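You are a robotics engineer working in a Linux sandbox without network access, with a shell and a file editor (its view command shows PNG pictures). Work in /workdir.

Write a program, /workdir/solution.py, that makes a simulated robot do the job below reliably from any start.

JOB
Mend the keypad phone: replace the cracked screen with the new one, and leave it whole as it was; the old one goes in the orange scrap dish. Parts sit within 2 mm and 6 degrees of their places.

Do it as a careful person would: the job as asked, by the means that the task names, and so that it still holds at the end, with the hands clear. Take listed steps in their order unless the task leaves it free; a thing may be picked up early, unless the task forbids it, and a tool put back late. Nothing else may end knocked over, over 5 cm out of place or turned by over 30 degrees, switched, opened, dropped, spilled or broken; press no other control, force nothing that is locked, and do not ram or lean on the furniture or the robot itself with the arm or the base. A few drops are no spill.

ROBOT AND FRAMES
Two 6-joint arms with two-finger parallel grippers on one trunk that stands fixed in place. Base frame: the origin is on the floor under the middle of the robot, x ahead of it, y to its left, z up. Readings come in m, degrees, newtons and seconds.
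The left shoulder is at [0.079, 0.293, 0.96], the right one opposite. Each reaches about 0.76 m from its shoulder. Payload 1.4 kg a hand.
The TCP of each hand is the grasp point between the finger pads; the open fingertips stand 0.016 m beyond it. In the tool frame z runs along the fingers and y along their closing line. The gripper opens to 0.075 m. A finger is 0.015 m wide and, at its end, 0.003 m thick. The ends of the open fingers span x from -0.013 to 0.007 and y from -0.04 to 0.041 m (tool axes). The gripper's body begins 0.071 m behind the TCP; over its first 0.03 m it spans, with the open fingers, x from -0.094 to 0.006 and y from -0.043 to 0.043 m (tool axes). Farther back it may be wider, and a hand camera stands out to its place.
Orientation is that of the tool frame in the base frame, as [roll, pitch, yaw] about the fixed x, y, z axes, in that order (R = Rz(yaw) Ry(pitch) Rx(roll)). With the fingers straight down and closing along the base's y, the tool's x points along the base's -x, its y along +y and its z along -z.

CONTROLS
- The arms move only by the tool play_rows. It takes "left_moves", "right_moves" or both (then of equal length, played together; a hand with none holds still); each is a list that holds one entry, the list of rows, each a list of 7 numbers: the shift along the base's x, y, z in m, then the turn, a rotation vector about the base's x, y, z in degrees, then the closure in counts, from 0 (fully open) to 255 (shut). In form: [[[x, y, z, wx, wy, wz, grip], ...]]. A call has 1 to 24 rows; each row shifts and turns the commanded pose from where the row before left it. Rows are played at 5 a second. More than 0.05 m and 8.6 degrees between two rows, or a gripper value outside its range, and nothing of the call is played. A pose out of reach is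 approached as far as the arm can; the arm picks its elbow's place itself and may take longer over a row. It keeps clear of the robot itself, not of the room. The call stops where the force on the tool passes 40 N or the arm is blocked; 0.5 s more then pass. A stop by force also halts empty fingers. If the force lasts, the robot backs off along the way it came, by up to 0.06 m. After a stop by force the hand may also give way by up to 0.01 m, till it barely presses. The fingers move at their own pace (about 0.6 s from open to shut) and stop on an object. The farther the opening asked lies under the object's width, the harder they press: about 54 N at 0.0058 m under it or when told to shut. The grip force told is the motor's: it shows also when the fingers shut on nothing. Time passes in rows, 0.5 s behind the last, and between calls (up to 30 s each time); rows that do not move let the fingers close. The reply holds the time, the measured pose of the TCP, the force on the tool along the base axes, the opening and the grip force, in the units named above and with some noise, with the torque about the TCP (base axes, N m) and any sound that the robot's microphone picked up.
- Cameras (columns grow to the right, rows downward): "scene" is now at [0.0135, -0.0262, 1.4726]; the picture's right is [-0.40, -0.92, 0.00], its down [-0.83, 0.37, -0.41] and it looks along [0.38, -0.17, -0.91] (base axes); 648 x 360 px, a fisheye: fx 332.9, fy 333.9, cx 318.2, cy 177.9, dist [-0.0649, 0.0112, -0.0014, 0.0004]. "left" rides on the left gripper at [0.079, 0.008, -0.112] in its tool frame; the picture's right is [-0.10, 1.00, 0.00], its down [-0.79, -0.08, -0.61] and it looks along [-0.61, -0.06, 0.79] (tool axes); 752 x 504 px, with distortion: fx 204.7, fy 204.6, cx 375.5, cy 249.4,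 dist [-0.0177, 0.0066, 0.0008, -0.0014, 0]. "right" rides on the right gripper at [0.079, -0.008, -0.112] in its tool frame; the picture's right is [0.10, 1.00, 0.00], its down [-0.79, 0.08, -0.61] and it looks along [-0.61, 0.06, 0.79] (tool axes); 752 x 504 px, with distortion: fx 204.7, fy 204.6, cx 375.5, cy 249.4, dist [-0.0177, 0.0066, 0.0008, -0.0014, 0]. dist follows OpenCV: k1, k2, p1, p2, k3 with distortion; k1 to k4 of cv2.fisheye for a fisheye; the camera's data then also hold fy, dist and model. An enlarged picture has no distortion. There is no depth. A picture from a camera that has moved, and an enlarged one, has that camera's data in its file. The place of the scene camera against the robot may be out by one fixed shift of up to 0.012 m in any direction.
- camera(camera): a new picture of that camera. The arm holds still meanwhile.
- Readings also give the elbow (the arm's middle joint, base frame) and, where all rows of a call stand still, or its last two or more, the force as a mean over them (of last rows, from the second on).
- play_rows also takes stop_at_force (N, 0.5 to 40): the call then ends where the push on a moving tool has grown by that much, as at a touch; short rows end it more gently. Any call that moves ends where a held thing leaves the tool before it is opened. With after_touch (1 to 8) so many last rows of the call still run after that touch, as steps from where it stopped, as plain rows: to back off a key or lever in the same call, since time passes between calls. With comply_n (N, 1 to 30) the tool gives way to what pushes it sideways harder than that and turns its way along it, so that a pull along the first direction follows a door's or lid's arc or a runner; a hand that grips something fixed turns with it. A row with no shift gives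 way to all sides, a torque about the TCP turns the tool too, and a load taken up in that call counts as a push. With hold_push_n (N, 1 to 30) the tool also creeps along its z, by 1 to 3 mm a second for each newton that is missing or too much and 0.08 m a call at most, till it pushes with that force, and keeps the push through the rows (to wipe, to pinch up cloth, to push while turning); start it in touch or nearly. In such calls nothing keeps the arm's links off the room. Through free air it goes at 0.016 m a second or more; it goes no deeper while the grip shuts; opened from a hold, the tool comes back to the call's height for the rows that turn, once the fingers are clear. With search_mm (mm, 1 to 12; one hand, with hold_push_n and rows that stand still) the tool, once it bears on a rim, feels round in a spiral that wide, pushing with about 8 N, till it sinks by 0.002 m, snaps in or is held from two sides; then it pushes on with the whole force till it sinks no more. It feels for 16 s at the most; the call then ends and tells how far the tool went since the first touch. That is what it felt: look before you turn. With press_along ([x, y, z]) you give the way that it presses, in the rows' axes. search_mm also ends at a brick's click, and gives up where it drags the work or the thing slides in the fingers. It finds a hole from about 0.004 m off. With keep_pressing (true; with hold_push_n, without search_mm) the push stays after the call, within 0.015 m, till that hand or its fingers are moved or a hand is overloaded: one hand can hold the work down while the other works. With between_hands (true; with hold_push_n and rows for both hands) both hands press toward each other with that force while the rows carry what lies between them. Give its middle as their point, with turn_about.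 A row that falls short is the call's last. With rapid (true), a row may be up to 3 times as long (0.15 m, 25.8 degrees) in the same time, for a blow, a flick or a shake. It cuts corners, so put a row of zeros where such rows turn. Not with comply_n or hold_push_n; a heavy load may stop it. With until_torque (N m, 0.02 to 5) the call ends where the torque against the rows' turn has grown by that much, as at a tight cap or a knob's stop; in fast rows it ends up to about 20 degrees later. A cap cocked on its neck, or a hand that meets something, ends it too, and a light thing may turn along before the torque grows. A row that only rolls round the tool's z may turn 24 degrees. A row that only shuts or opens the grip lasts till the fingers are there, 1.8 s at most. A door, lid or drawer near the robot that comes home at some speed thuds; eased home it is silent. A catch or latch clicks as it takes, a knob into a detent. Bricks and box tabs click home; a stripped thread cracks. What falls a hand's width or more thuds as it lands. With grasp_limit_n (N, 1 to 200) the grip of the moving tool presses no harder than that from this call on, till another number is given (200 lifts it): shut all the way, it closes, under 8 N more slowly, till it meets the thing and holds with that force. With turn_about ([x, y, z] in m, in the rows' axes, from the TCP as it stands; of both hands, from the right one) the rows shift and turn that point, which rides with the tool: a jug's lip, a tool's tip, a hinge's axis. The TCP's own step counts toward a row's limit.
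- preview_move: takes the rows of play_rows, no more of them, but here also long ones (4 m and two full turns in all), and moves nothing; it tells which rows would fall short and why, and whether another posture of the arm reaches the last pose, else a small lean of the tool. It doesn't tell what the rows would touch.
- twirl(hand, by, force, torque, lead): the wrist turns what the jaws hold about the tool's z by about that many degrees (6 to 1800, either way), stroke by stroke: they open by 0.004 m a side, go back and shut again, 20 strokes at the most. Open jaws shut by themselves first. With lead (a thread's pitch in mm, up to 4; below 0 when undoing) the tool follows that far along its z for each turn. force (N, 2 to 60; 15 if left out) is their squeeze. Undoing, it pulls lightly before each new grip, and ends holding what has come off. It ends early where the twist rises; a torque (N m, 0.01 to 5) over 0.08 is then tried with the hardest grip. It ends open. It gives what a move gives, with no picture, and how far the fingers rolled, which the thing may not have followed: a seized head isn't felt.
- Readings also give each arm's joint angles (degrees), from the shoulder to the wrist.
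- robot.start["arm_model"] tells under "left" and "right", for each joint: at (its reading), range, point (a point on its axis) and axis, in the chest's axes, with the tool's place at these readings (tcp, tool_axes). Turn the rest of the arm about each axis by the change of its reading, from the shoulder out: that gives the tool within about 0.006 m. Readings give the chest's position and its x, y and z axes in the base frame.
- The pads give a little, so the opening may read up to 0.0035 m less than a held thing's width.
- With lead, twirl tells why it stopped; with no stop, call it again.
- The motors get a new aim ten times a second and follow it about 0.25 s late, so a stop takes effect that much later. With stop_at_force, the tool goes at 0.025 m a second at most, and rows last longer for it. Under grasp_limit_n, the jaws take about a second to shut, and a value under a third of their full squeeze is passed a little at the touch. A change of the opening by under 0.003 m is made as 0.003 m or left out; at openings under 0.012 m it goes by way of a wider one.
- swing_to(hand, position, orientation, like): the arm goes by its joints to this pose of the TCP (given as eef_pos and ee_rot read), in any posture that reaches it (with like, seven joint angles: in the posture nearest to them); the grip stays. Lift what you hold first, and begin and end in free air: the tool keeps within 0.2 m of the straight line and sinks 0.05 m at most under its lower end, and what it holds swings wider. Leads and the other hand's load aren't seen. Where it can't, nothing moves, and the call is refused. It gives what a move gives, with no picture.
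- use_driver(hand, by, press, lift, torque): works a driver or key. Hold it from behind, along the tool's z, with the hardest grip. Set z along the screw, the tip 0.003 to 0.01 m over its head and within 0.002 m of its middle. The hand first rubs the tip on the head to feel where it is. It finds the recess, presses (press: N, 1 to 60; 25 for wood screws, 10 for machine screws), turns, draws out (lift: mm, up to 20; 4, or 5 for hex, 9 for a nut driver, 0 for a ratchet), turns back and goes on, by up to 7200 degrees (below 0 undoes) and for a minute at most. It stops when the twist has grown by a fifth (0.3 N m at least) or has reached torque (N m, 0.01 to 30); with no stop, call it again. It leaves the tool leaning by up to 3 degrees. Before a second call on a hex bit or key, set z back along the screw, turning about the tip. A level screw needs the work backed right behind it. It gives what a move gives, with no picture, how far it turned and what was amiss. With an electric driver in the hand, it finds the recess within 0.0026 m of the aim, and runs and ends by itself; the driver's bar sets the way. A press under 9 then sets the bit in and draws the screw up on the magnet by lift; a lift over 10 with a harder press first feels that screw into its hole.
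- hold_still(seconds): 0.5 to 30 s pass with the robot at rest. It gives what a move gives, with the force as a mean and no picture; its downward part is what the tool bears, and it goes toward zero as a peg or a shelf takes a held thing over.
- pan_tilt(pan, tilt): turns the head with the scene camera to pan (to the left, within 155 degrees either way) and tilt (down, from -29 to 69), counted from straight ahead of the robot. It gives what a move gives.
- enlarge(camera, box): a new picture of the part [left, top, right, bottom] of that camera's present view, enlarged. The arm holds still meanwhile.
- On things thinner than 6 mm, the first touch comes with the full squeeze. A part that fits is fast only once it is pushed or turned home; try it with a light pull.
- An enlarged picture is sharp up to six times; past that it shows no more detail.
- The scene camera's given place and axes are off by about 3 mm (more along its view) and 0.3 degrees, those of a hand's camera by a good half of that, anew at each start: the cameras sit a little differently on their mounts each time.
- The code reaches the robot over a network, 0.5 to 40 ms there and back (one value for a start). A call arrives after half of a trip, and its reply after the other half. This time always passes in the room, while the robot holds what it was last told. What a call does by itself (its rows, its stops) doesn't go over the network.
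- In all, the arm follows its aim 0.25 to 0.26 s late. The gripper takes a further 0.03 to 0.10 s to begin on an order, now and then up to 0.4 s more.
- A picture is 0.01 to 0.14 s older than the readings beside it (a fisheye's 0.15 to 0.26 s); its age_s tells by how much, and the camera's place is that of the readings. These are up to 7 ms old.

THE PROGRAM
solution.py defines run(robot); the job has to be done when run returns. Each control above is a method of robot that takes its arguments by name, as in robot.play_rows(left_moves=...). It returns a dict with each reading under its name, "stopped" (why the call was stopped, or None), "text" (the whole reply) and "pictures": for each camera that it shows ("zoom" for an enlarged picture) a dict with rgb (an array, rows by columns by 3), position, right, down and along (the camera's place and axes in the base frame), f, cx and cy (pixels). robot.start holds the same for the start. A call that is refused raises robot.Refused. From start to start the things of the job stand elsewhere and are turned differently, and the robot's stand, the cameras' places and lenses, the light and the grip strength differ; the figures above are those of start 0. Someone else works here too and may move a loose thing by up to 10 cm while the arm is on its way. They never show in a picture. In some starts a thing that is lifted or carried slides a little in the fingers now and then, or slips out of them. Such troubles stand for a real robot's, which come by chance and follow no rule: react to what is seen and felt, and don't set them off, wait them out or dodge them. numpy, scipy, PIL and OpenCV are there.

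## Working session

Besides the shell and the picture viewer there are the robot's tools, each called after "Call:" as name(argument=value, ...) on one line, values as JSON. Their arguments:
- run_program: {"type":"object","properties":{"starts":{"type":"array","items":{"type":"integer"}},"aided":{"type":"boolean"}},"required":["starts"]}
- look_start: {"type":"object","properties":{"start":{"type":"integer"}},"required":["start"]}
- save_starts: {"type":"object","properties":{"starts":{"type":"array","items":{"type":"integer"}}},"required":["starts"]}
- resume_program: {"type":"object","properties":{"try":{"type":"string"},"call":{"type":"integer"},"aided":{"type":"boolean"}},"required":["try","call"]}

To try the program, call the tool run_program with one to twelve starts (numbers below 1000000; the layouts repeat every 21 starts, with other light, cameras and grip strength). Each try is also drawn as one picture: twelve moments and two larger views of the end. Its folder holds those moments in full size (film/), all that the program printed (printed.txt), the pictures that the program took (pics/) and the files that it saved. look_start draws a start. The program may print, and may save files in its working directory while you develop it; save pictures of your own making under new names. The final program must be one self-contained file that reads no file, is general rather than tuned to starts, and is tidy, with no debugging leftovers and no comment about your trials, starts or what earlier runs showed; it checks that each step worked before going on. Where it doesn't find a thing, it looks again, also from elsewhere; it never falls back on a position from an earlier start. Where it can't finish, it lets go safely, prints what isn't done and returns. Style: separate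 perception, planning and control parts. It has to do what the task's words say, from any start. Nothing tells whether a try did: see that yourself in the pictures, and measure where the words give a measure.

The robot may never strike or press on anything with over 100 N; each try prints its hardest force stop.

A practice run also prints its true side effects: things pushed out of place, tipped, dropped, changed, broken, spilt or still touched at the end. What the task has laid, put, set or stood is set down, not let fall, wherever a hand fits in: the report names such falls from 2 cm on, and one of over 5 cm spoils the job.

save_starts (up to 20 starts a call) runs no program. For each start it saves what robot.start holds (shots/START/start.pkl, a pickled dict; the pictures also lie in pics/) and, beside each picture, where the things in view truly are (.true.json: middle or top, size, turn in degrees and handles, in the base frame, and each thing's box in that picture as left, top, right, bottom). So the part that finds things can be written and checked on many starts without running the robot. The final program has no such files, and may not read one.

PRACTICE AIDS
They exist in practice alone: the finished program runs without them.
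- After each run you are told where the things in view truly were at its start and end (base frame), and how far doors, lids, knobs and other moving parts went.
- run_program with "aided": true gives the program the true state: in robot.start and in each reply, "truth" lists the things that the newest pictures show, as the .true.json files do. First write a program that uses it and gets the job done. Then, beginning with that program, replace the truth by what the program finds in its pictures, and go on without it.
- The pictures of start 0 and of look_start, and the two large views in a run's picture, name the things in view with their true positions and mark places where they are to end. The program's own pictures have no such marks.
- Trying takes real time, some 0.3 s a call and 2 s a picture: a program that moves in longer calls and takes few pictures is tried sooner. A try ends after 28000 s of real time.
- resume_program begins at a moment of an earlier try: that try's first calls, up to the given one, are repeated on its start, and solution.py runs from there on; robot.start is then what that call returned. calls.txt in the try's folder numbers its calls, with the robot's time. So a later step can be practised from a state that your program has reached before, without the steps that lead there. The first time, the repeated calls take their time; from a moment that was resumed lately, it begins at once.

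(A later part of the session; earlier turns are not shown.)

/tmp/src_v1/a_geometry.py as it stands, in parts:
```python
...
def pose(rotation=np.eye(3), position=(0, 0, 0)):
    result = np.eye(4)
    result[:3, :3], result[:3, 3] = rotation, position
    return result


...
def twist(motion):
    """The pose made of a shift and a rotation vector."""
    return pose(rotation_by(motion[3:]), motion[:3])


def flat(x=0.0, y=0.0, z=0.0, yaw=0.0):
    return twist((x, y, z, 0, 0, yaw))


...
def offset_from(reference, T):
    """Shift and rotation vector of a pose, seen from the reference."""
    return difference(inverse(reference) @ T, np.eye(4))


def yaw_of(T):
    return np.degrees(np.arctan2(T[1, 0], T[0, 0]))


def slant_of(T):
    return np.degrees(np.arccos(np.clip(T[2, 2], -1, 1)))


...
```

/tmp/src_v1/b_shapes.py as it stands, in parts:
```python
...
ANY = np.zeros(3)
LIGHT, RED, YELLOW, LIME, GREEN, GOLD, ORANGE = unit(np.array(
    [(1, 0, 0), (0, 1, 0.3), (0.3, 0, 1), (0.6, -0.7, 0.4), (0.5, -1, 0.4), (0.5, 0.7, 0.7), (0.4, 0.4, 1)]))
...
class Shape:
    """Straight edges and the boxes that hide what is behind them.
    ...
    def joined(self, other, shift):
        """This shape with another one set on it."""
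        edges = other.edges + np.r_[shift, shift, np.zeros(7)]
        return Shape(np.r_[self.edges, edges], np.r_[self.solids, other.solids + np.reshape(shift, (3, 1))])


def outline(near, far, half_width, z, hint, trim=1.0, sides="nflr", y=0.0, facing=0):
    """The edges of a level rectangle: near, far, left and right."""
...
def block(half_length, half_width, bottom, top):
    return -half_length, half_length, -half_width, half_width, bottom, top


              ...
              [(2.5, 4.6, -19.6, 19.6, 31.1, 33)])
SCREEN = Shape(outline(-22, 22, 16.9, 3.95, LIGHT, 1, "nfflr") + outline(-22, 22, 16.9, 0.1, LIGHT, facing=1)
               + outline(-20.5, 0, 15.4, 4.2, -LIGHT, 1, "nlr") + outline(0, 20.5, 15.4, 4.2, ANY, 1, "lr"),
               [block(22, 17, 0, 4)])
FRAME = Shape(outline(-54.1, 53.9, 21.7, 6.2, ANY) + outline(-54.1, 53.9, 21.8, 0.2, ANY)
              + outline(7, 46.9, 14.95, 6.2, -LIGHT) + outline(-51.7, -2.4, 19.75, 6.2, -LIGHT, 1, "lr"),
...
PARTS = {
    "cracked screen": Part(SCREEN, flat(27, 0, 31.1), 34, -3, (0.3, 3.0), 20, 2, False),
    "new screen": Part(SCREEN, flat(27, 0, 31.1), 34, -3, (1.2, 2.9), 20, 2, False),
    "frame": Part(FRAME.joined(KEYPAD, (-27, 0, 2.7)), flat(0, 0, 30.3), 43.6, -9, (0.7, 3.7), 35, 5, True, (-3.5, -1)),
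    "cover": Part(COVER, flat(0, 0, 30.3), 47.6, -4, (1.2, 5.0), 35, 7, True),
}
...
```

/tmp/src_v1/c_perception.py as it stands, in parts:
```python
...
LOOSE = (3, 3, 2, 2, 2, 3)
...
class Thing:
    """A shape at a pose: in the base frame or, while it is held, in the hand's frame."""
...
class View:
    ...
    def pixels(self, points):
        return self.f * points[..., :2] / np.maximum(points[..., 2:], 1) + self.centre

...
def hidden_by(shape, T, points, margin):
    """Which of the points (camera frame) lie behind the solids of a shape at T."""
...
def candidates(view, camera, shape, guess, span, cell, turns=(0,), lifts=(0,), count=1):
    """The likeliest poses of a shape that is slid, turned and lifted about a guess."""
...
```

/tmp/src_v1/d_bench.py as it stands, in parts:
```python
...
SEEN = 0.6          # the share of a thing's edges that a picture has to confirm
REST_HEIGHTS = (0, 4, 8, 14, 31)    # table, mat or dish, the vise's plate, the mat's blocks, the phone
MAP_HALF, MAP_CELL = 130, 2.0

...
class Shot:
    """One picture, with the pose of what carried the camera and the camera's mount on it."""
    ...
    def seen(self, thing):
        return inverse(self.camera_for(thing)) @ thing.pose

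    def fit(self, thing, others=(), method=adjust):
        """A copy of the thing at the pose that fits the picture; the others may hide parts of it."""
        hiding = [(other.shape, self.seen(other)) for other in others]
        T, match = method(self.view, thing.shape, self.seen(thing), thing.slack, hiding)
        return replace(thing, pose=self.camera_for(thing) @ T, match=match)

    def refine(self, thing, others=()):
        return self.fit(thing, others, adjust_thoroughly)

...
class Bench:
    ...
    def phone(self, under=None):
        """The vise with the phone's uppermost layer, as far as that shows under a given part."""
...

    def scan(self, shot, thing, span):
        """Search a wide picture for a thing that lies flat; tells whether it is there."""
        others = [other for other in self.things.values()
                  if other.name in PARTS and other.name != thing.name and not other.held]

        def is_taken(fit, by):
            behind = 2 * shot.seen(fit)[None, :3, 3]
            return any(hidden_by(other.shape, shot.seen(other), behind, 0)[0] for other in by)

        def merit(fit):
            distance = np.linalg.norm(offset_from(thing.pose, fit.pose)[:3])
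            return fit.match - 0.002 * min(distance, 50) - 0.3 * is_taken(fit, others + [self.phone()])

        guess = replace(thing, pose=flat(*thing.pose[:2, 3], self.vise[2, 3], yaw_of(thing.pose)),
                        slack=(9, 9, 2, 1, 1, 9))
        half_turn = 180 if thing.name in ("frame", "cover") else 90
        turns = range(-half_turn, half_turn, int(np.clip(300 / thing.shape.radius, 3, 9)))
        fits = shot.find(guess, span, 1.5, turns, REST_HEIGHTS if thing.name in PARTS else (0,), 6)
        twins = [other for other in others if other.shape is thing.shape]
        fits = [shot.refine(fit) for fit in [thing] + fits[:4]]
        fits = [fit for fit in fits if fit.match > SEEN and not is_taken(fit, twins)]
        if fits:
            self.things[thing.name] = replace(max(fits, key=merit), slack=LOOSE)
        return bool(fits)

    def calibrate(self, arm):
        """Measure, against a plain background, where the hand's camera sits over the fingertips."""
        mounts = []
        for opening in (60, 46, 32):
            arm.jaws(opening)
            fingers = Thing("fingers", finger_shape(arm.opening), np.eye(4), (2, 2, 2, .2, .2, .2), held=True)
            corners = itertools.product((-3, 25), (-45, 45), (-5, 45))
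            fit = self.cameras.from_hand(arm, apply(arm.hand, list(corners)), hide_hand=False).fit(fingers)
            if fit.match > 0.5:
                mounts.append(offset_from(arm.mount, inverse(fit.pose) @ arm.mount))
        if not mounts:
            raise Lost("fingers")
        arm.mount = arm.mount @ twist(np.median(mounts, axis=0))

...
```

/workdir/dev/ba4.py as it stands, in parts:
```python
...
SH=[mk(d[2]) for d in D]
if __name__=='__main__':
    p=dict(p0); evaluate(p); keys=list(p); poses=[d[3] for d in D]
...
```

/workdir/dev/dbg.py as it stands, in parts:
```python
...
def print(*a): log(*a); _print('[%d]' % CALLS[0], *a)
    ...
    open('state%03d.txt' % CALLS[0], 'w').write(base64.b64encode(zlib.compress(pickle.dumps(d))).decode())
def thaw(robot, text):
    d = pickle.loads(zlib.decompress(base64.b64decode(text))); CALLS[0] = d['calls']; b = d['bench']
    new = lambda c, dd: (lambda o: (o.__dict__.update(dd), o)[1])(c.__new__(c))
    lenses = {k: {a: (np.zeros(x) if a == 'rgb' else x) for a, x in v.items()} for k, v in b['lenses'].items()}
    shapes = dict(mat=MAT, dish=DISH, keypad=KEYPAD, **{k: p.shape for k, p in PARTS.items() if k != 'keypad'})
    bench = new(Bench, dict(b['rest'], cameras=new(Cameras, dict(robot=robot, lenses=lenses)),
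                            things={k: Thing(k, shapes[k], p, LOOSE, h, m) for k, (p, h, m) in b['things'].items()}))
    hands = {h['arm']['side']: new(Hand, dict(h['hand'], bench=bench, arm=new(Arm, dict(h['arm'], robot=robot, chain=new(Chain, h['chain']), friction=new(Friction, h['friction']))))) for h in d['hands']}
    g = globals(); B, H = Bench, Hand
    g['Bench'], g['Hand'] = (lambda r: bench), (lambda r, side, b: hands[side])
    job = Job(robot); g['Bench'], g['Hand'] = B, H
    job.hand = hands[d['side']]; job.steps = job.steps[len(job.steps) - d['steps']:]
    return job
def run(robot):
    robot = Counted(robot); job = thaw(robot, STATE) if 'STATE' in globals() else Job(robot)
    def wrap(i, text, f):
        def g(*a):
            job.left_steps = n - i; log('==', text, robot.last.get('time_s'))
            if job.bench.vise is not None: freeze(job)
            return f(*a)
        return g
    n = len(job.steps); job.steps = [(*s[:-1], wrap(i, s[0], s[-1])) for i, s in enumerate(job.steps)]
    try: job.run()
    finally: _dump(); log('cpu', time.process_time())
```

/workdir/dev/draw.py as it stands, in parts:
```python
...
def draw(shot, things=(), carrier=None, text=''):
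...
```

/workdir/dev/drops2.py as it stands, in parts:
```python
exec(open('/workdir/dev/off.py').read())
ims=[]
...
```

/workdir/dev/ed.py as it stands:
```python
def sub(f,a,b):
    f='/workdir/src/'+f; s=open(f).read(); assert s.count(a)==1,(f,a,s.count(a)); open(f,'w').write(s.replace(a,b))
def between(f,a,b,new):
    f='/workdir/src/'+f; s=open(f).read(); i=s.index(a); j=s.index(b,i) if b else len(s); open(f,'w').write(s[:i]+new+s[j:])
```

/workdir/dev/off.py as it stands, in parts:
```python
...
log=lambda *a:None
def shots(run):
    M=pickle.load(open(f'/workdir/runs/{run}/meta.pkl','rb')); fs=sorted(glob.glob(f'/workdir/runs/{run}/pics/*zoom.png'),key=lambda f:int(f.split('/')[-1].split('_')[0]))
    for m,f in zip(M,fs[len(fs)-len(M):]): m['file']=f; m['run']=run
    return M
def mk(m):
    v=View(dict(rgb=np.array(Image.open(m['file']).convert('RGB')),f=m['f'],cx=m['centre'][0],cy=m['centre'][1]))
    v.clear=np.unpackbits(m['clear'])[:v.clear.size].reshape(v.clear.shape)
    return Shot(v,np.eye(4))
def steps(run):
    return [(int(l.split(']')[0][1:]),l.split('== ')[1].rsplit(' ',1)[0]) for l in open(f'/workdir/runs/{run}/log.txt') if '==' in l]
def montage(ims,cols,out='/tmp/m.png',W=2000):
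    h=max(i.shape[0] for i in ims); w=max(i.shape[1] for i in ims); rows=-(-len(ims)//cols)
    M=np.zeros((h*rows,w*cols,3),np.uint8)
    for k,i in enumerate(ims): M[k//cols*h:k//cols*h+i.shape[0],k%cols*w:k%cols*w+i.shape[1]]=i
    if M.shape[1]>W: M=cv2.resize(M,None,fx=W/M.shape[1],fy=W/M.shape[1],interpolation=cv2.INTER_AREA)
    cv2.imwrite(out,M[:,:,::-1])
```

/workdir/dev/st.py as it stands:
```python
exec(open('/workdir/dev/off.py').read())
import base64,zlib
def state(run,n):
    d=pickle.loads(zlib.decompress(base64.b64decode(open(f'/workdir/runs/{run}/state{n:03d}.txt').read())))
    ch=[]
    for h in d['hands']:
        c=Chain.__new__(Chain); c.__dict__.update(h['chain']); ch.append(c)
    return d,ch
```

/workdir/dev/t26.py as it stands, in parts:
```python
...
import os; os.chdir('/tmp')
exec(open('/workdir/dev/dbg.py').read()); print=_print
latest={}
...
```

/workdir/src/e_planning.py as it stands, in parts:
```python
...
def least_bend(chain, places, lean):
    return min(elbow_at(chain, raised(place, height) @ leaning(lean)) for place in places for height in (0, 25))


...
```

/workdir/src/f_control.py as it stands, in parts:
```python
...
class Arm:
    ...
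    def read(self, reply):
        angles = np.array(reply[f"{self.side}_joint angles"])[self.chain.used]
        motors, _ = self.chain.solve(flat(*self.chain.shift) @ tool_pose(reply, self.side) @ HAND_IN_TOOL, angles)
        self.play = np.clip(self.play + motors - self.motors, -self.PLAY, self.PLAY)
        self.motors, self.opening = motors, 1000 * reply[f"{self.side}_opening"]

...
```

View /tmp/m.png

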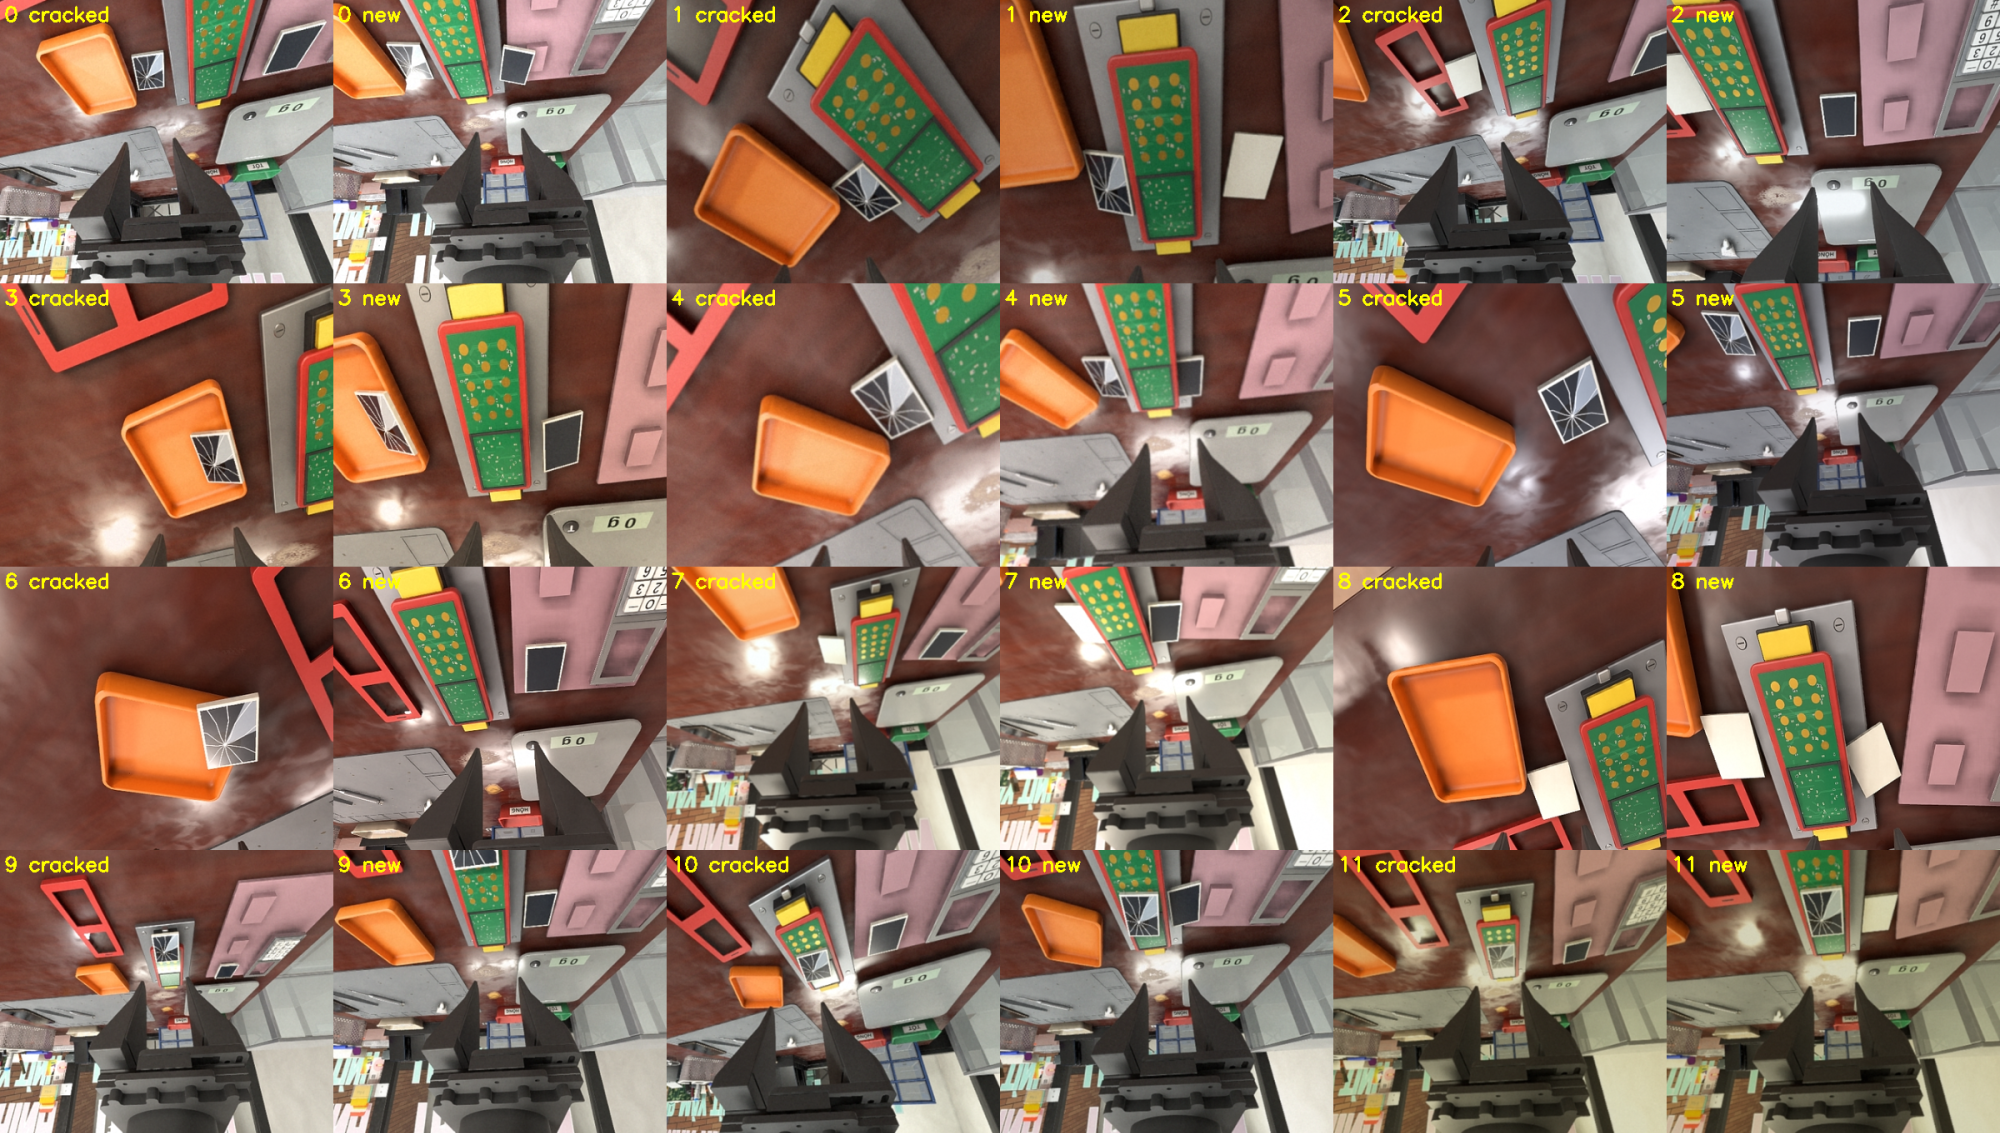

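```bash
cd /workdir; cat > /tmp/a.py <<'E'
exec(open('/workdir/dev/st.py').read())
d,(L,R)=state('058_start80',53); L.shift*=0; R.shift*=0
for vx,vy in [(415,100),(415,0),(415,-50),(465,150),(465,50),(465,0),(515,150),(515,100),(515,50),(565,150)]:
  for dy in (50,-50):
    out=[]
    for ch in (L,R):
      for yaw in (-90,90):
        P=flat(vx+25,vy+dy,755,yaw)
        b={l:least_bend(ch,[P],l) for l in (-20,-10,4,16,30)}
        out.append(' '.join('%3d'%v for v in b.values()))
    print(vx,vy,dy,' | '.join(out))
print(L.low,L.high)
E
python3 /tmp/a.py
```

```text
415 100 50  69  78  89  96 102 | 104 102  96  90   0 |   0   0   0   0   0 |   0   0   0   0  32
415 100 -50   0  45  67  81  92 |  99   0   0   0   0 |   0   0   0   0   0 |   0   0   0  52  74
415 0 50   0  45  67  81  92 |  99   0   0   0   0 |   0   0   0   0   0 |   0   0   0  52  74
415 0 -50   0   0   0  52  74 |   0   0   0   0   0 |  99   0   0   0   0 |   0  45  67  81  93
415 -50 50   0   0  50  69  84 |   0   0   0   0   0 |   0   0   0   0   0 |   0   0  50  69  85
415 -50 -50   0   0   0   0  59 |   0   0   0   0   0 | 102  99   0   0   0 |  51  65  80  89  98
465 150 50  61  69  78  83  86 |  87  86  83  79  70 |   0   0   0   0   0 |   0   0   0   0   0
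465 150 -50   0  38  59  71  81 |  86  81  73   0   0 |   0   0   0   0   0 |   0   0   0   0  21
465 50 50   0  38  59  71  81 |  86  81  73   0   0 |   0   0   0   0   0 |   0   0   0   0  21
465 50 -50   0   0   0  44  66 |   0   0   0   0   0 |   0   0   0   0   0 |   0   0   0  44  66
465 0 50   0   0  42  61  75 |  82  75   0   0   0 |   0   0   0   0   0 |   0   0   0   0  52
465 0 -50   0   0   0   0  52 |   0   0   0   0   0 |  82  75   0   0   0 |   0   0  42  61  75
515 150 50   0  41  54  61  65 |  66  65  61  55  42 |   0   0   0   0   0 |   0   0   0   0   0
515 150 -50   0   0   0  44  58 |  64  59  46   0   0 |   0   0   0   0   0 |   0   0   0   0   0
515 100 50   0   0  43  55  63 |  66  63  56  45   0 |   0   0   0   0   0 |   0   0   0   0   0
515 100 -50   0   0   0  13  50 |  59  51   0   0   0 |   0   0   0   0   0 |   0   0   0   0   0
515 50 50   0   0   0  44  58 |  64  59  46   0   0 |   0   0   0   0   0 |   0   0   0   0   0
515 50 -50   0   0   0   0  33 |   0   0   0   0   0 |  51   0   0   0   0 |   0   0   0   0  34
565 150 50   0   0   0   0  24 |  27  24   0   0   0 |   0   0   0   0   0 |   0   0   0   0   0
565 150 -50   0   0   0   0   0 |  20   0   0   0   0 |   0   0   0   0   0 |   0   0   0   0   0
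[-148.  -88.    2.  -88.    2. -118.] [173. 118. 175.  88. 178. 118.]
```

```bash
cd /workdir; python3 - <<'E'
exec(open('/workdir/dev/ed.py').read())
sub('b_shapes.py','''SCREEN = Shape(outline(-22, 22, 16.9, 3.95, LIGHT, 1, "nfflr") + outline(-22, 22, 16.9, 0.1, LIGHT, facing=1)
               + outline(-20.5, 0, 15.4, 4.2, -LIGHT, 1, "nlr") + outline(0, 20.5, 15.4, 4.2, ANY, 1, "lr"),
               [block(22, 17, 0, 4)])
''','''SCREEN_BACK = Shape(outline(-22, 22, 16.9, 3.95, LIGHT, 1, "nfflr") + outline(-22, 22, 16.9, 0.1, LIGHT, facing=1),
                    [block(22, 17, 0, 4)])
GLASS = Shape(outline(-20.5, 0, 15.4, 4.2, -LIGHT, 1, "nlr") + outline(0, 20.5, 15.4, 4.2, ANY, 1, "lr"))
SCREEN = SCREEN_BACK.joined(GLASS, (0, 0, 0))
''')
E
cat > dev/t29.py <<'E'
exec(open('/workdir/dev/off.py').read())
import os; os.chdir('/tmp')
_S=(Shot.fit,)
src=open('/workdir/dev/dbg.py').read(); exec('import pickle,base64,zlib\nCALLS=[0]\n'+src[src.index('def thaw'):src.index('def run(')])
from multiprocessing import Pool
def cases():
    for run in sorted(glob.glob('/workdir/runs/06[01]_start*'),key=lambda r:(r.split('/')[-1][:3],int(r.split('start')[-1]))):
        run=run.split('/')[-1]; L=open(f'/workdir/runs/{run}/log.txt').read().split('\n')
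        V=[(int(l.split(']')[0][1:]),l.split()[2].replace('_',' '),int(l.split()[3])) for l in L if 'VIEW' in l]
        st=sorted(glob.glob(f'/workdir/runs/{run}/state*.txt'))
        for i in range(0,len(V),4): yield run,st[i//4],V[i:i+4]
def load(run,st,call):
    job=thaw(None,open(st).read()); m={m['call']:m for m in shots(run)}[call]; sh=mk(m); sh.carrier,sh.mount=m['carrier'],m['mount']; return job,sh
def one(c):
    run,st,V=c; out=[]; ims=[]
    for call,name,span in [V[k] for k in VIEWS]:
        job,sh=load(run,st,call); b=job.bench; t=time.process_time(); ok=b.scan(sh,b.things[name],span); th=b.things[name]
        out.append('%s %.2f %s %s %.0fs'%(int(ok),th.match,'B' if th.shape is SCREEN_BACK else 'F',offset_from(b.vise,th.pose).round().astype(int),time.process_time()-t))
        im=draw(sh,[th] if ok else [],text=run[9:]+' '+name[:5]+(' BACK' if th.shape is SCREEN_BACK else ''))
        x,y=np.clip(sh.view.pixels(sh.seen(th)[None,:3,3])[0],(150,120),np.array(im.shape[1::-1])-(150,120)).astype(int)
        crop=im[y-120:y+120,x-150:x+150].copy(); cv2.putText(crop,'%s %s %.2f %s'%(run[9:],name[:3],th.match if ok else 0,'B' if th.shape is SCREEN_BACK else ''),(3,16),0,.6,(0,255,0),2); ims.append(crop)
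    return run[9:]+' '+name[:5]+' | '+' | '.join(out),ims
if __name__=='__main__':
    VIEWS=[int(a) for a in sys.argv[2].split(',')]; cv2.setNumThreads(1)
    with Pool(os.cpu_count()) as p: R=p.map(one,[c for c in cases() if c[0][:3]==sys.argv[1]])
    for r in R: print(r[0])
    montage([i for r in R for i in r[1]],6)
E
nproc; OMP_NUM_THREADS=1 python3 dev/t29.py 060 0,1,2
```

```text
2
0 crack | 1 0.91 F [ 16 -66   1   0  -1  -9] 1s | 1 0.94 F [ 12 -66   7   0   1  -9] 1s | 1 0.94 F [ 16 -67   0   0   0  -9] 1s
0 new s | 1 0.70 F [ 13 -62   6   0   0  -9] 1s | 1 0.94 F [ 12 -65   7   0   1  -9] 1s | 1 0.94 F [ 16 -66   0   0   0  -9] 1s
1 crack | 0 0.96 F [-14 -62  49   0   0 -45] 1s | 1 0.61 F [42  2  4  0  1  0] 1s | 1 0.63 F [33  1 15  0  0  0] 1s
1 new s | 1 0.61 F [12 63  5  0  0 -9] 1s | 1 0.64 F [15 64  0  0  0 -9] 1s | 1 0.60 F [ 9 60  7  0  1 -9] 1s
2 crack | 1 0.61 F [-56 -21   2  -1   0 -90] 1s | 0 0.69 F [ -2 -53  47   0   0 -14] 1s | 0 0.69 F [ -2 -53  47   0   0 -14] 1s
2 new s | 1 0.93 F [36 77  3  0 -1  0] 1s | 1 0.95 F [30 78  7  0  1  0] 1s | 1 0.94 F [32 75  4  0  0  0] 1s
3 crack | 0 0.76 F [  -8 -100   46    0    0  -11] 1s | 1 0.62 F [36  3 15  0 -1  0] 1s | 0 0.76 F [  -8 -100   46    0    0  -11] 1s
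3 new s | 1 0.71 F [35  1 18  0 -1  0] 1s | 1 0.60 F [35  3 15  0  0  0] 1s | 0 0.93 F [29  9 48  0  0  0] 1s
4 crack | 0 0.69 F [ 28 -85  47   0   0 -32] 1s | 1 0.61 F [ 29 -52  -1   0   0   2] 1s | 1 0.64 F [ 27 -58   1   1   0   2] 1s
4 new s | 0 0.92 F [28 15 48  0  0  1] 1s | 1 0.62 F [37  4 15  0  0  0] 1s | 1 0.66 F [ 27 -58   1   1   0   2] 1s
5 crack | 1 0.96 F [ -7 -65   3   0   0 -11] 1s | 1 0.95 F [-12 -63   7   0   0 -10] 1s | 1 0.94 F [-16 -67   7   0   0 -10] 1s
5 new s | 1 0.92 F [13 76  7  0  0 -2] 1s | 1 0.95 F [ -8 -63   0   0   0 -10] 1s | 1 0.94 F [-14 -68   4   0   0 -11] 1s
6 crack | 1 0.94 F [ -10 -158   23    0    1  -31] 1s | 1 0.90 F [ -14 -158   30    0    1  -31] 1s | 1 0.87 F [ -12 -159   30    0    1  -31] 1s
6 new s | 1 0.94 F [14 80 16  0  0 -5] 1s | 1 0.87 F [14 80 14  0 -1 -5] 1s | 1 0.87 F [ 6 74 30 -1  1 -5] 1s
7 crack | 0 0.65 F [-34 -54  49   0   0  -5] 1s | 0 0.65 F [-34 -54  49   0   0  -5] 1s | 0 0.65 F [-34 -54  49   0   0  -5] 1s
7 new s | 1 0.79 F [ 12  42  14   0   0 -10] 1s | 1 0.71 F [ 20  45   0  -1  -1 -11] 1s | 1 0.66 F [  8  38  14  -1   0 -10] 1s
8 crack | 1 0.71 F [ -9 -61  12   0   1  -5] 1s | 1 0.64 F [-31 -59  48  -1   5  -7] 1s | 1 0.68 F [-10 -62  14   0   0  -6] 1s
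8 new s | 1 0.70 F [-18 173  12  -2   0 -10] 1s | 0 0.97 F [24 25 47  1  1 -2] 1s | 0 0.97 F [24 25 47  1  1 -2] 1s
9 crack | 1 0.67 F [-92  -1  44   1   3   1] 1s | 1 0.65 F [-83  -1  49   0   6   0] 1s | 1 0.67 F [-83  -5  49   0   6   0] 1s
9 new s | 1 0.92 F [29 59  7  0  0  0] 1s | 1 0.94 F [27 59  7  0  0  0] 1s | 1 0.94 F [33 57  0  0  0  0] 1s
10 crack | 1 0.63 F [-77   1  33  -1   0 -90] 1s | 1 0.95 F [ 3 -2 32  0 -4 -8] 1s | 1 0.91 F [ 1  0 33  0 -1 -8] 1s
10 new s | 1 0.82 F [16 43 11 -1  0  4] 1s | 1 0.89 F [17 44  7 -1  0  2] 1s | 1 0.83 F [12 45 13 -1  0  4] 1s
11 crack | 0 0.75 F [-41  -2  47   0   0   0] 1s | 1 0.95 F [-5  0 32  0 -2 -1] 1s | 1 0.93 F [-5  1 32  0 -2  0] 1s
11 new s | 1 0.69 F [23 58  7  0  0  0] 1s | 1 0.72 F [24 58  3  0  1  0] 1s | 1 0.70 F [24 58  3  0  0  0] 1s
```

```bash
cd /workdir; python3 - <<'E'
exec(open('/workdir/dev/ed.py').read())
between('d_bench.py','''    def scan(self''','''    def calibrate(''','''    def scan(self, shot, thing, span):
        """Search a wide picture for a thing, which may lie askew or, if it is a screen, on its face."""
        known = [other for other in self.things.values()
                 if other.name in PARTS and other.name != thing.name and not other.held] + [self.phone()]

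        def merit(fit):
            behind = 2 * shot.seen(fit)[None, :3, 3]
            taken = any(hidden_by(other.shape, shot.seen(other), behind, 0)[0] for other in known)
            return fit.match - 0.1 * taken - 0.15 * (fit.shape is SCREEN_BACK) - 0.002 * slant_of(fit.pose)

        sides = (SCREEN_BACK, SCREEN) if thing.name.endswith("screen") else (thing.shape,)
        half_turn = 180 if thing.name in ("frame", "cover") else 90
        turns = range(-half_turn, half_turn, int(np.clip(300 / thing.shape.radius, 3, 9)))
        start = flat(*thing.pose[:2, 3], self.vise[2, 3], yaw_of(thing.pose))
        trials = candidates(shot.view, shot.camera, sides[0], start, span, 1.5, turns, REST_HEIGHTS, 10)
        fits = [shot.fit(Thing(thing.name, side, T @ twist((0, 0, 0, *tilt, 0)), (6, 6, 4, 8, 6, 6)), known)
                for T in [thing.pose] + trials for side in sides for tilt in TILTS]
        best = max((shot.refine(fit, known) for fit in sorted(fits, key=merit)[-4:]), key=merit)
        log("scan", thing.name, best.match, merit(best))
        if merit(best) > SEEN:
            self.things[thing.name] = replace(best, slack=LOOSE)
        return merit(best) > SEEN

''')
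sub('d_bench.py','''MAP_HALF, MAP_CELL''','''TILTS = ((0, 0), (-20, 0), (20, 0), (0, -14), (0, 14))
MAP_HALF, MAP_CELL''')
s=open('/workdir/dev/t29.py').read()
s=s.replace("b=job.bench; t=","b=job.bench; fix(b,run,st,name); t=").replace("def one(c):",'''def fix(b,run,st,name):
    for c in cases():
        if c[0]==run and c[1]<st:
            call,n,span=c[2][1]; j,sh=load(run,c[1],call); j.bench.scan(sh,j.bench.things[n],span); b.things[n]=j.bench.things[n]
def one(c):''')
open('/workdir/dev/t29.py','w').write(s)
E
OMP_NUM_THREADS=1 python3 dev/t29.py 060 0
```

```text
Traceback (most recent call last):
  File "<stdin>", line 26, in <module>
  File "<string>", line 2, in sub
AssertionError: ('/workdir/src/d_bench.py', 'MAP_HALF, MAP_CELL', 2)
multiprocessing.pool.RemoteTraceback: 
"""
Traceback (most recent call last):
  File "/workdir/dev/t29.py", line 17, in one
    job,sh=load(run,st,call); b=job.bench; t=time.process_time(); ok=b.scan(sh,b.things[name],span); th=b.things[name]
                                                                     ~~~~~~^^^^^^^^^^^^^^^^^^^^^^^^
  File "/workdir/src/d_bench.py", line 179, in scan
    for T in [thing.pose] + trials for side in sides for tilt in TILTS]
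                                                                 ^^^^^
NameError: name 'TILTS' is not defined
"""

The above exception was the direct cause of the following exception:

Traceback (most recent call last):
  File "/workdir/dev/t29.py", line 25, in <module>
    with Pool(os.cpu_count()) as p: R=p.map(one,[c for c in cases() if c[0][:3]==sys.argv[1]])
                                      ~~~~~^^^^^^^^^^^^^^^^^^^^^^^^^^^^^^^^^^^^^^^^^^^^^^^^^^^
NameError: name 'TILTS' is not defined
```

View /tmp/m.png

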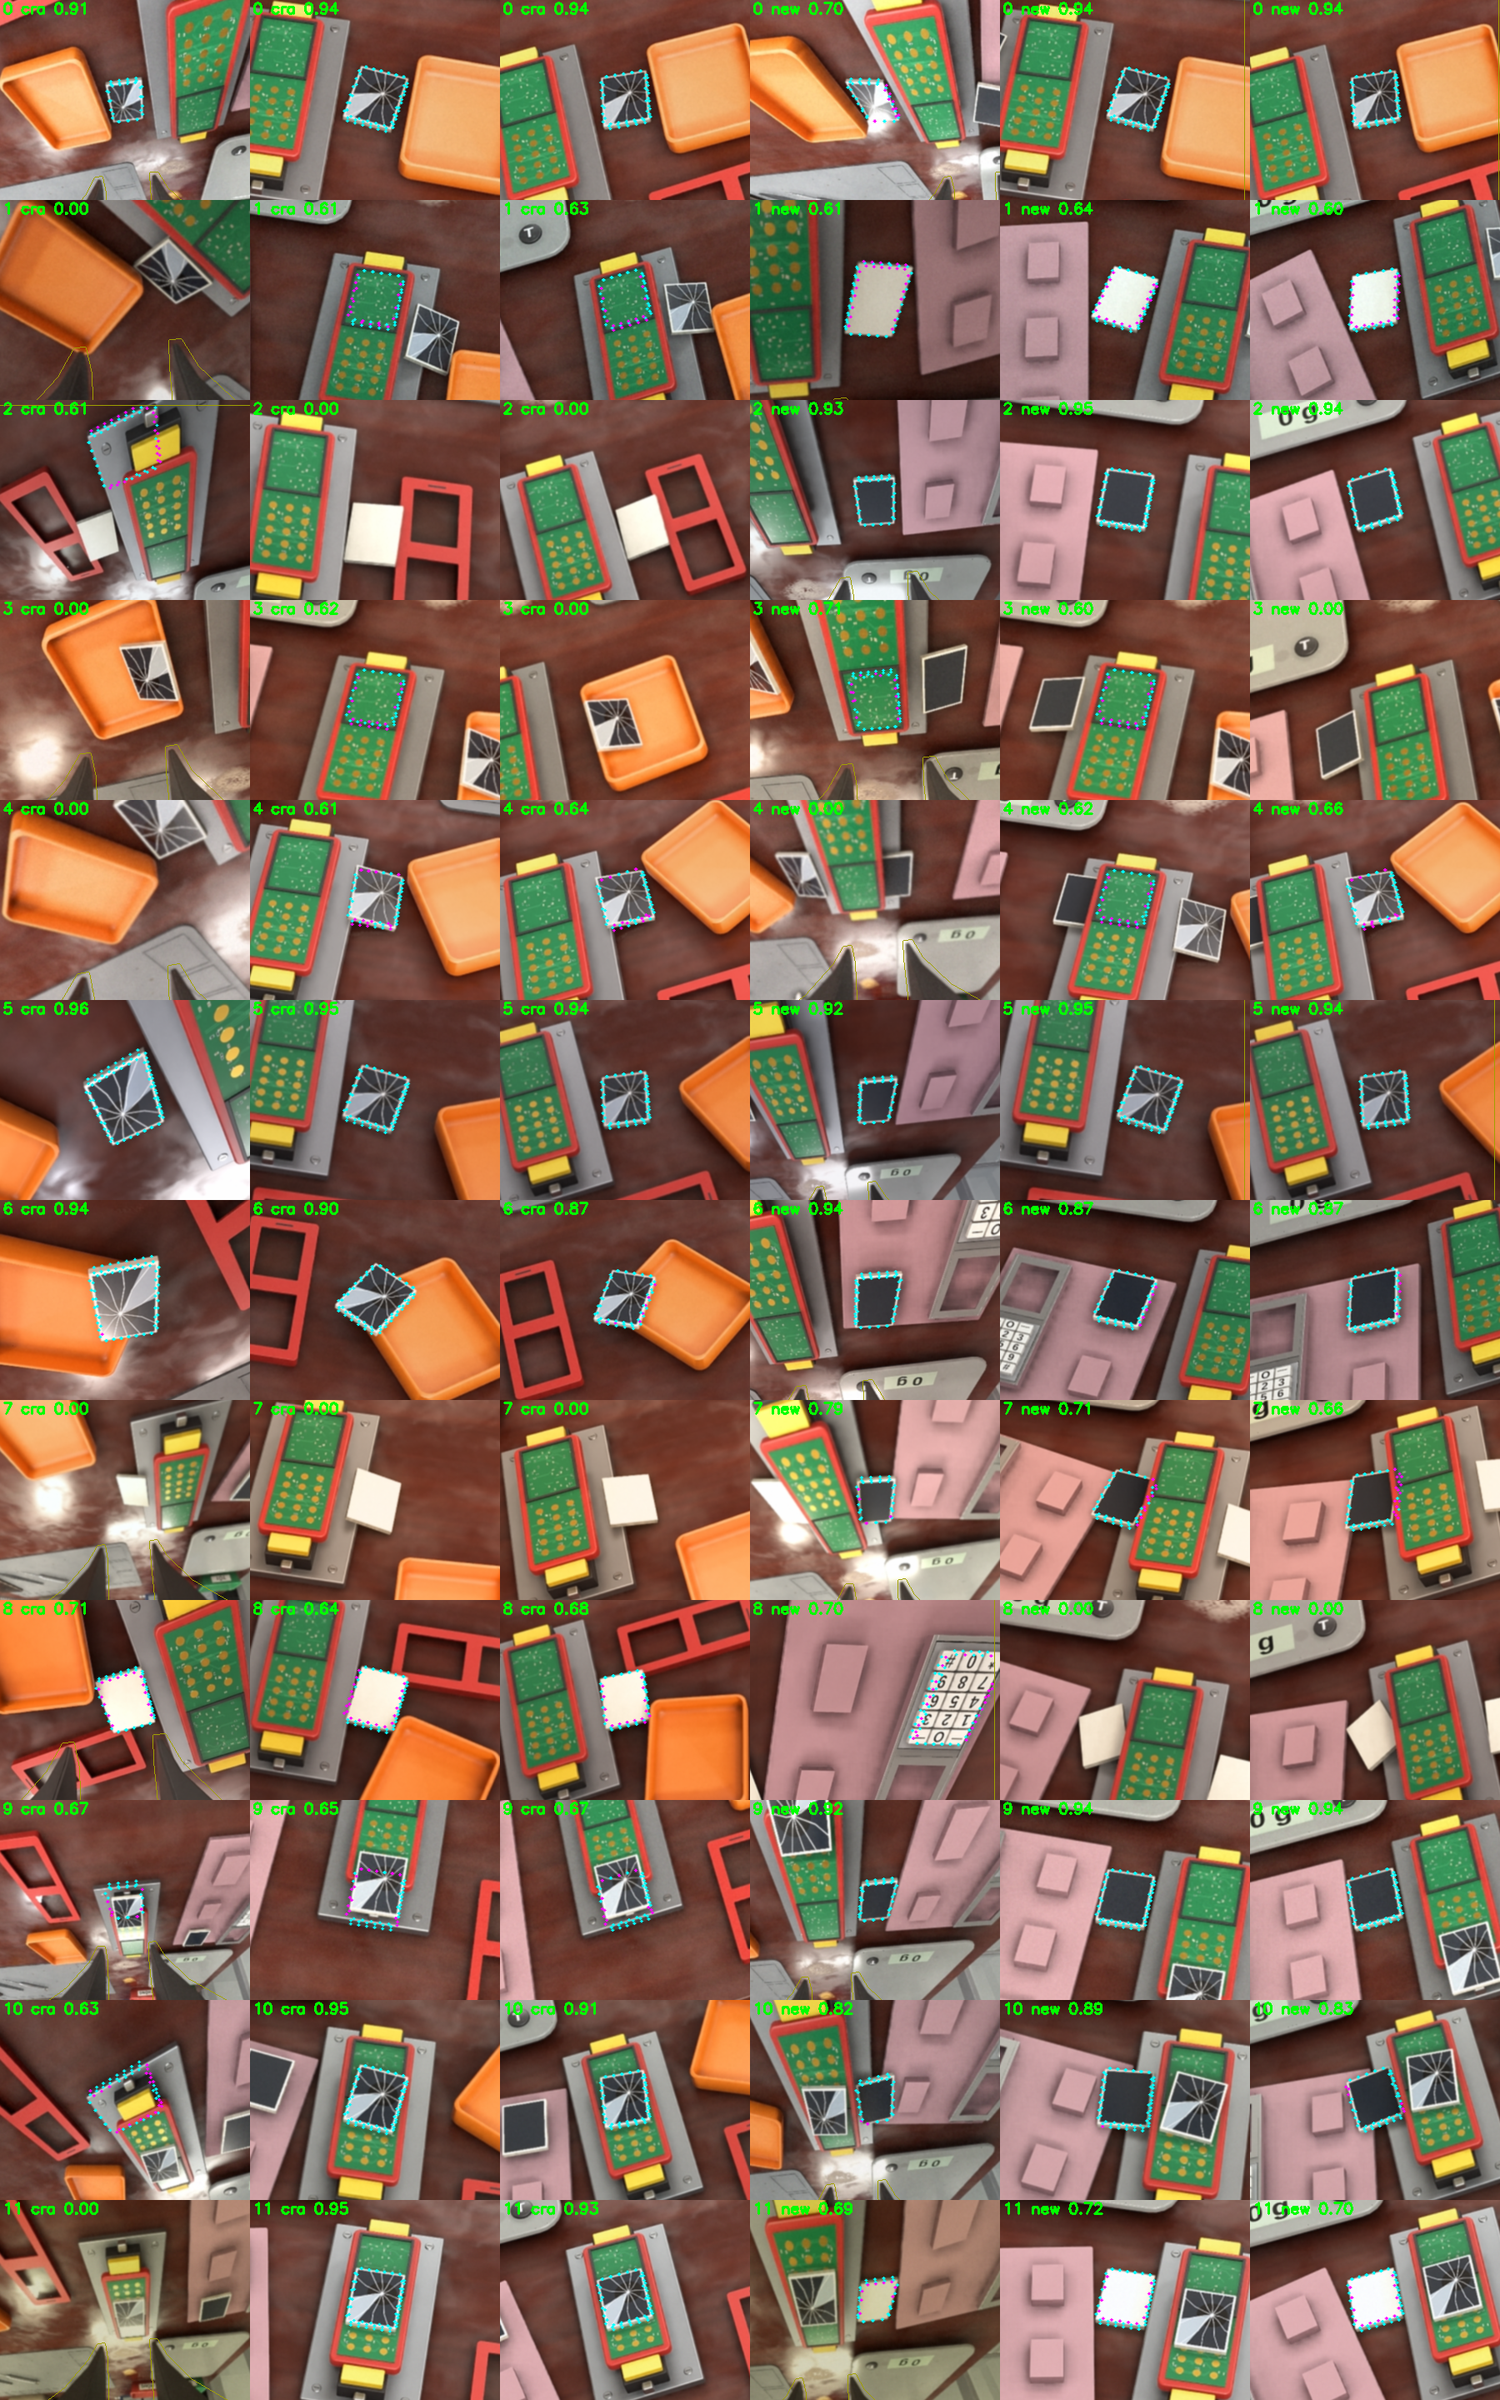

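```bash
cd /workdir; python3 - <<'E'
exec(open('/workdir/dev/ed.py').read())
sub('d_bench.py','''MAP_HALF, MAP_CELL = ''','''TILTS = ((0, 0), (-20, 0), (20, 0), (0, -14), (0, 14))
MAP_HALF, MAP_CELL = ''')
s=open('/workdir/dev/t29.py').read()
s=s.replace("b=job.bench; t=","b=job.bench; fix(b,run,st,name); t=").replace("def one(c):",'''def fix(b,run,st,name):
    for c in cases():
        if c[0]==run and c[1]<st:
            call,n,span=c[2][1]; f='/tmp/fix_%s_%d.npy'%(run,call)
            if not os.path.exists(f):
                j,sh=load(run,c[1],call); j.bench.scan(sh,j.bench.things[n],span); np.save(f,j.bench.things[n].pose)
            b.things[n].pose=np.load(f)
def one(c):''')
open('/workdir/dev/t29.py','w').write(s)
E
OMP_NUM_THREADS=1 python3 dev/t29.py 060 0,1,2
```

```text
0 crack | 1 0.91 F [ 15 -66   2  -1  -1  -9] 1s | 1 0.94 F [ 12 -66   5   1   1  -8] 2s | 1 0.92 F [ 12 -67   6   1   1  -8] 1s
0 new s | 1 0.77 F [-41 137  32  -5  -3  -5] 2s | 1 0.94 F [ 12 -65   7   0   1  -9] 1s | 1 0.91 F [  9 -67  11  -1   1  -9] 1s
1 crack | 1 0.88 F [ 14 -42  -3  10  12  -8] 1s | 1 0.79 F [-59 -18  10  13 -15 -90] 2s | 1 0.78 F [-67 -19  12  -8  12 -88] 2s
1 new s | 1 0.79 F [ 13 -42  11  24   1  -2] 2s | 1 0.87 B [16 64 -2  1  0 -9] 2s | 1 0.81 B [12 61  3 -1  1 -9] 2s
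2 crack | 1 0.91 B [ -1 -65   7 -16  -1 -10] 1s | 1 0.93 B [ -5 -59   5 -13   0  -2] 2s | 1 0.91 B [ -5 -61   3 -12  -1  -2] 2s
2 new s | 1 0.92 F [34 78  6  1  0  1] 1s | 1 0.95 F [34 79  1  0  0  0] 2s | 1 0.94 F [33 76  1  0  0  0] 1s
3 crack | 1 0.86 F [-58  19   4  -3  -5 -90] 2s | 1 0.85 F [-64 -18   5 -11  14 -88] 2s | 1 0.85 F [-57 -18   0  -1   3 -89] 2s
3 new s | 1 0.86 F [ 31  52   5 -15  -2   1] 2s | 1 0.84 F [ 28  50   8 -17  -1   1] 2s | 1 0.68 F [147 -22  14  -6  14 -82] 2s
4 crack | 1 0.80 F [ 25 -54   7  15  -1   2] 1s | 1 0.94 F [ 29 -52   2  16  -1   3] 2s | 1 0.94 F [ 26 -57   3  15  -1   3] 2s
4 new s | 1 0.72 F [35 34  8 -2 -3  1] 1s | 1 0.89 F [ 21 -52  12  17   0   3] 2s | 1 0.94 F [ 28 -57   1  15  -1   3] 1s
5 crack | 1 0.96 F [ -6 -66   2  -1   0 -11] 1s | 1 0.95 F [ -8 -63   0   0  -1 -11] 1s | 1 0.94 F [-11 -67   0   0   0 -10] 1s
5 new s | 1 0.92 F [13 76  7  1  0 -2] 1s | 1 0.94 F [15 78  0  0 -1 -3] 2s | 1 0.93 F [12 74 -1  0 -1 -3] 2s
6 crack | 1 0.94 F [  -9 -159   23    0    0  -31] 2s | 1 0.90 F [ -14 -158   29    0    1  -31] 2s | 1 0.86 F [ -12 -159   30    0    1  -31] 2s
6 new s | 1 0.73 F [-59 -13  12   3  -1 -89] 2s | 0 0.94 F [20 42 49  1  0 -2] 2s | 1 0.77 F [-60 -17   1 -15  14 -90] 2s
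7 crack | 1 0.86 B [  0 -48   2  18  -1   0] 1s | 1 0.89 B [ -2 -47   4  19   0   0] 2s | 1 0.92 B [ -2 -49   3  18   0   0] 2s
7 new s | 1 0.78 F [-25 169  13  -1 -13 -12] 1s | 1 0.81 F [-26 168  14  -4  -6 -15] 2s | 1 0.90 B [-10 -50  14  19   1   0] 2s
8 crack | 1 0.93 B [ -7 -62   9   0  -1  -5] 1s | 1 0.93 B [-10 -58   8   0  -1  -6] 2s | 1 0.89 B [-10 -62  13   0  -1  -6] 2s
8 new s | 1 0.89 B [ 17  40   6 -18   1  18] 2s | 1 0.79 F [-61 -18  15  19 -17 -89] 2s | 1 0.86 F [-59 -20   1 -10  16 -88] 2s
9 crack | 1 0.73 F [-91  -1  40   2   8   3] 1s | 1 0.83 F [-63 -17   1 -16  14 -90] 2s | 1 0.86 F [-61 -20  -2 -14  16 -89] 2s
9 new s | 1 0.91 F [29 59  8  0  1 -1] 1s | 1 0.94 F [28 59  6  0  0  0] 1s | 1 0.93 F [33 57  0 -1 -1  0] 1s
10 crack | 1 0.81 F [-66  21   5 -12  12 -89] 1s | 0 0.72 F [-39  -7  49   0   0 -20] 1s | 1 0.87 F [ 5 77 29 -2  2 -9] 1s
10 new s | 1 0.77 F [-30 158  14   4   0  -6] 1s | 1 0.78 F [-62 -18   0 -18  10 -92] 2s | 1 0.78 F [-63 -16   0 -17  10 -92] 2s
11 crack | 0 0.75 F [-41  -2  47   0   0   0] 1s | 1 0.85 F [-62 -17   0 -14  17 -89] 1s | 0 0.75 F [-41  -2  47   0   0   0] 1s
11 new s | 1 0.90 B [25 59  4  1 -1  0] 1s | 1 0.93 B [24 58  3  0  1  0] 1s | 1 0.91 B [27 59 -1  0  0  0] 1s
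```

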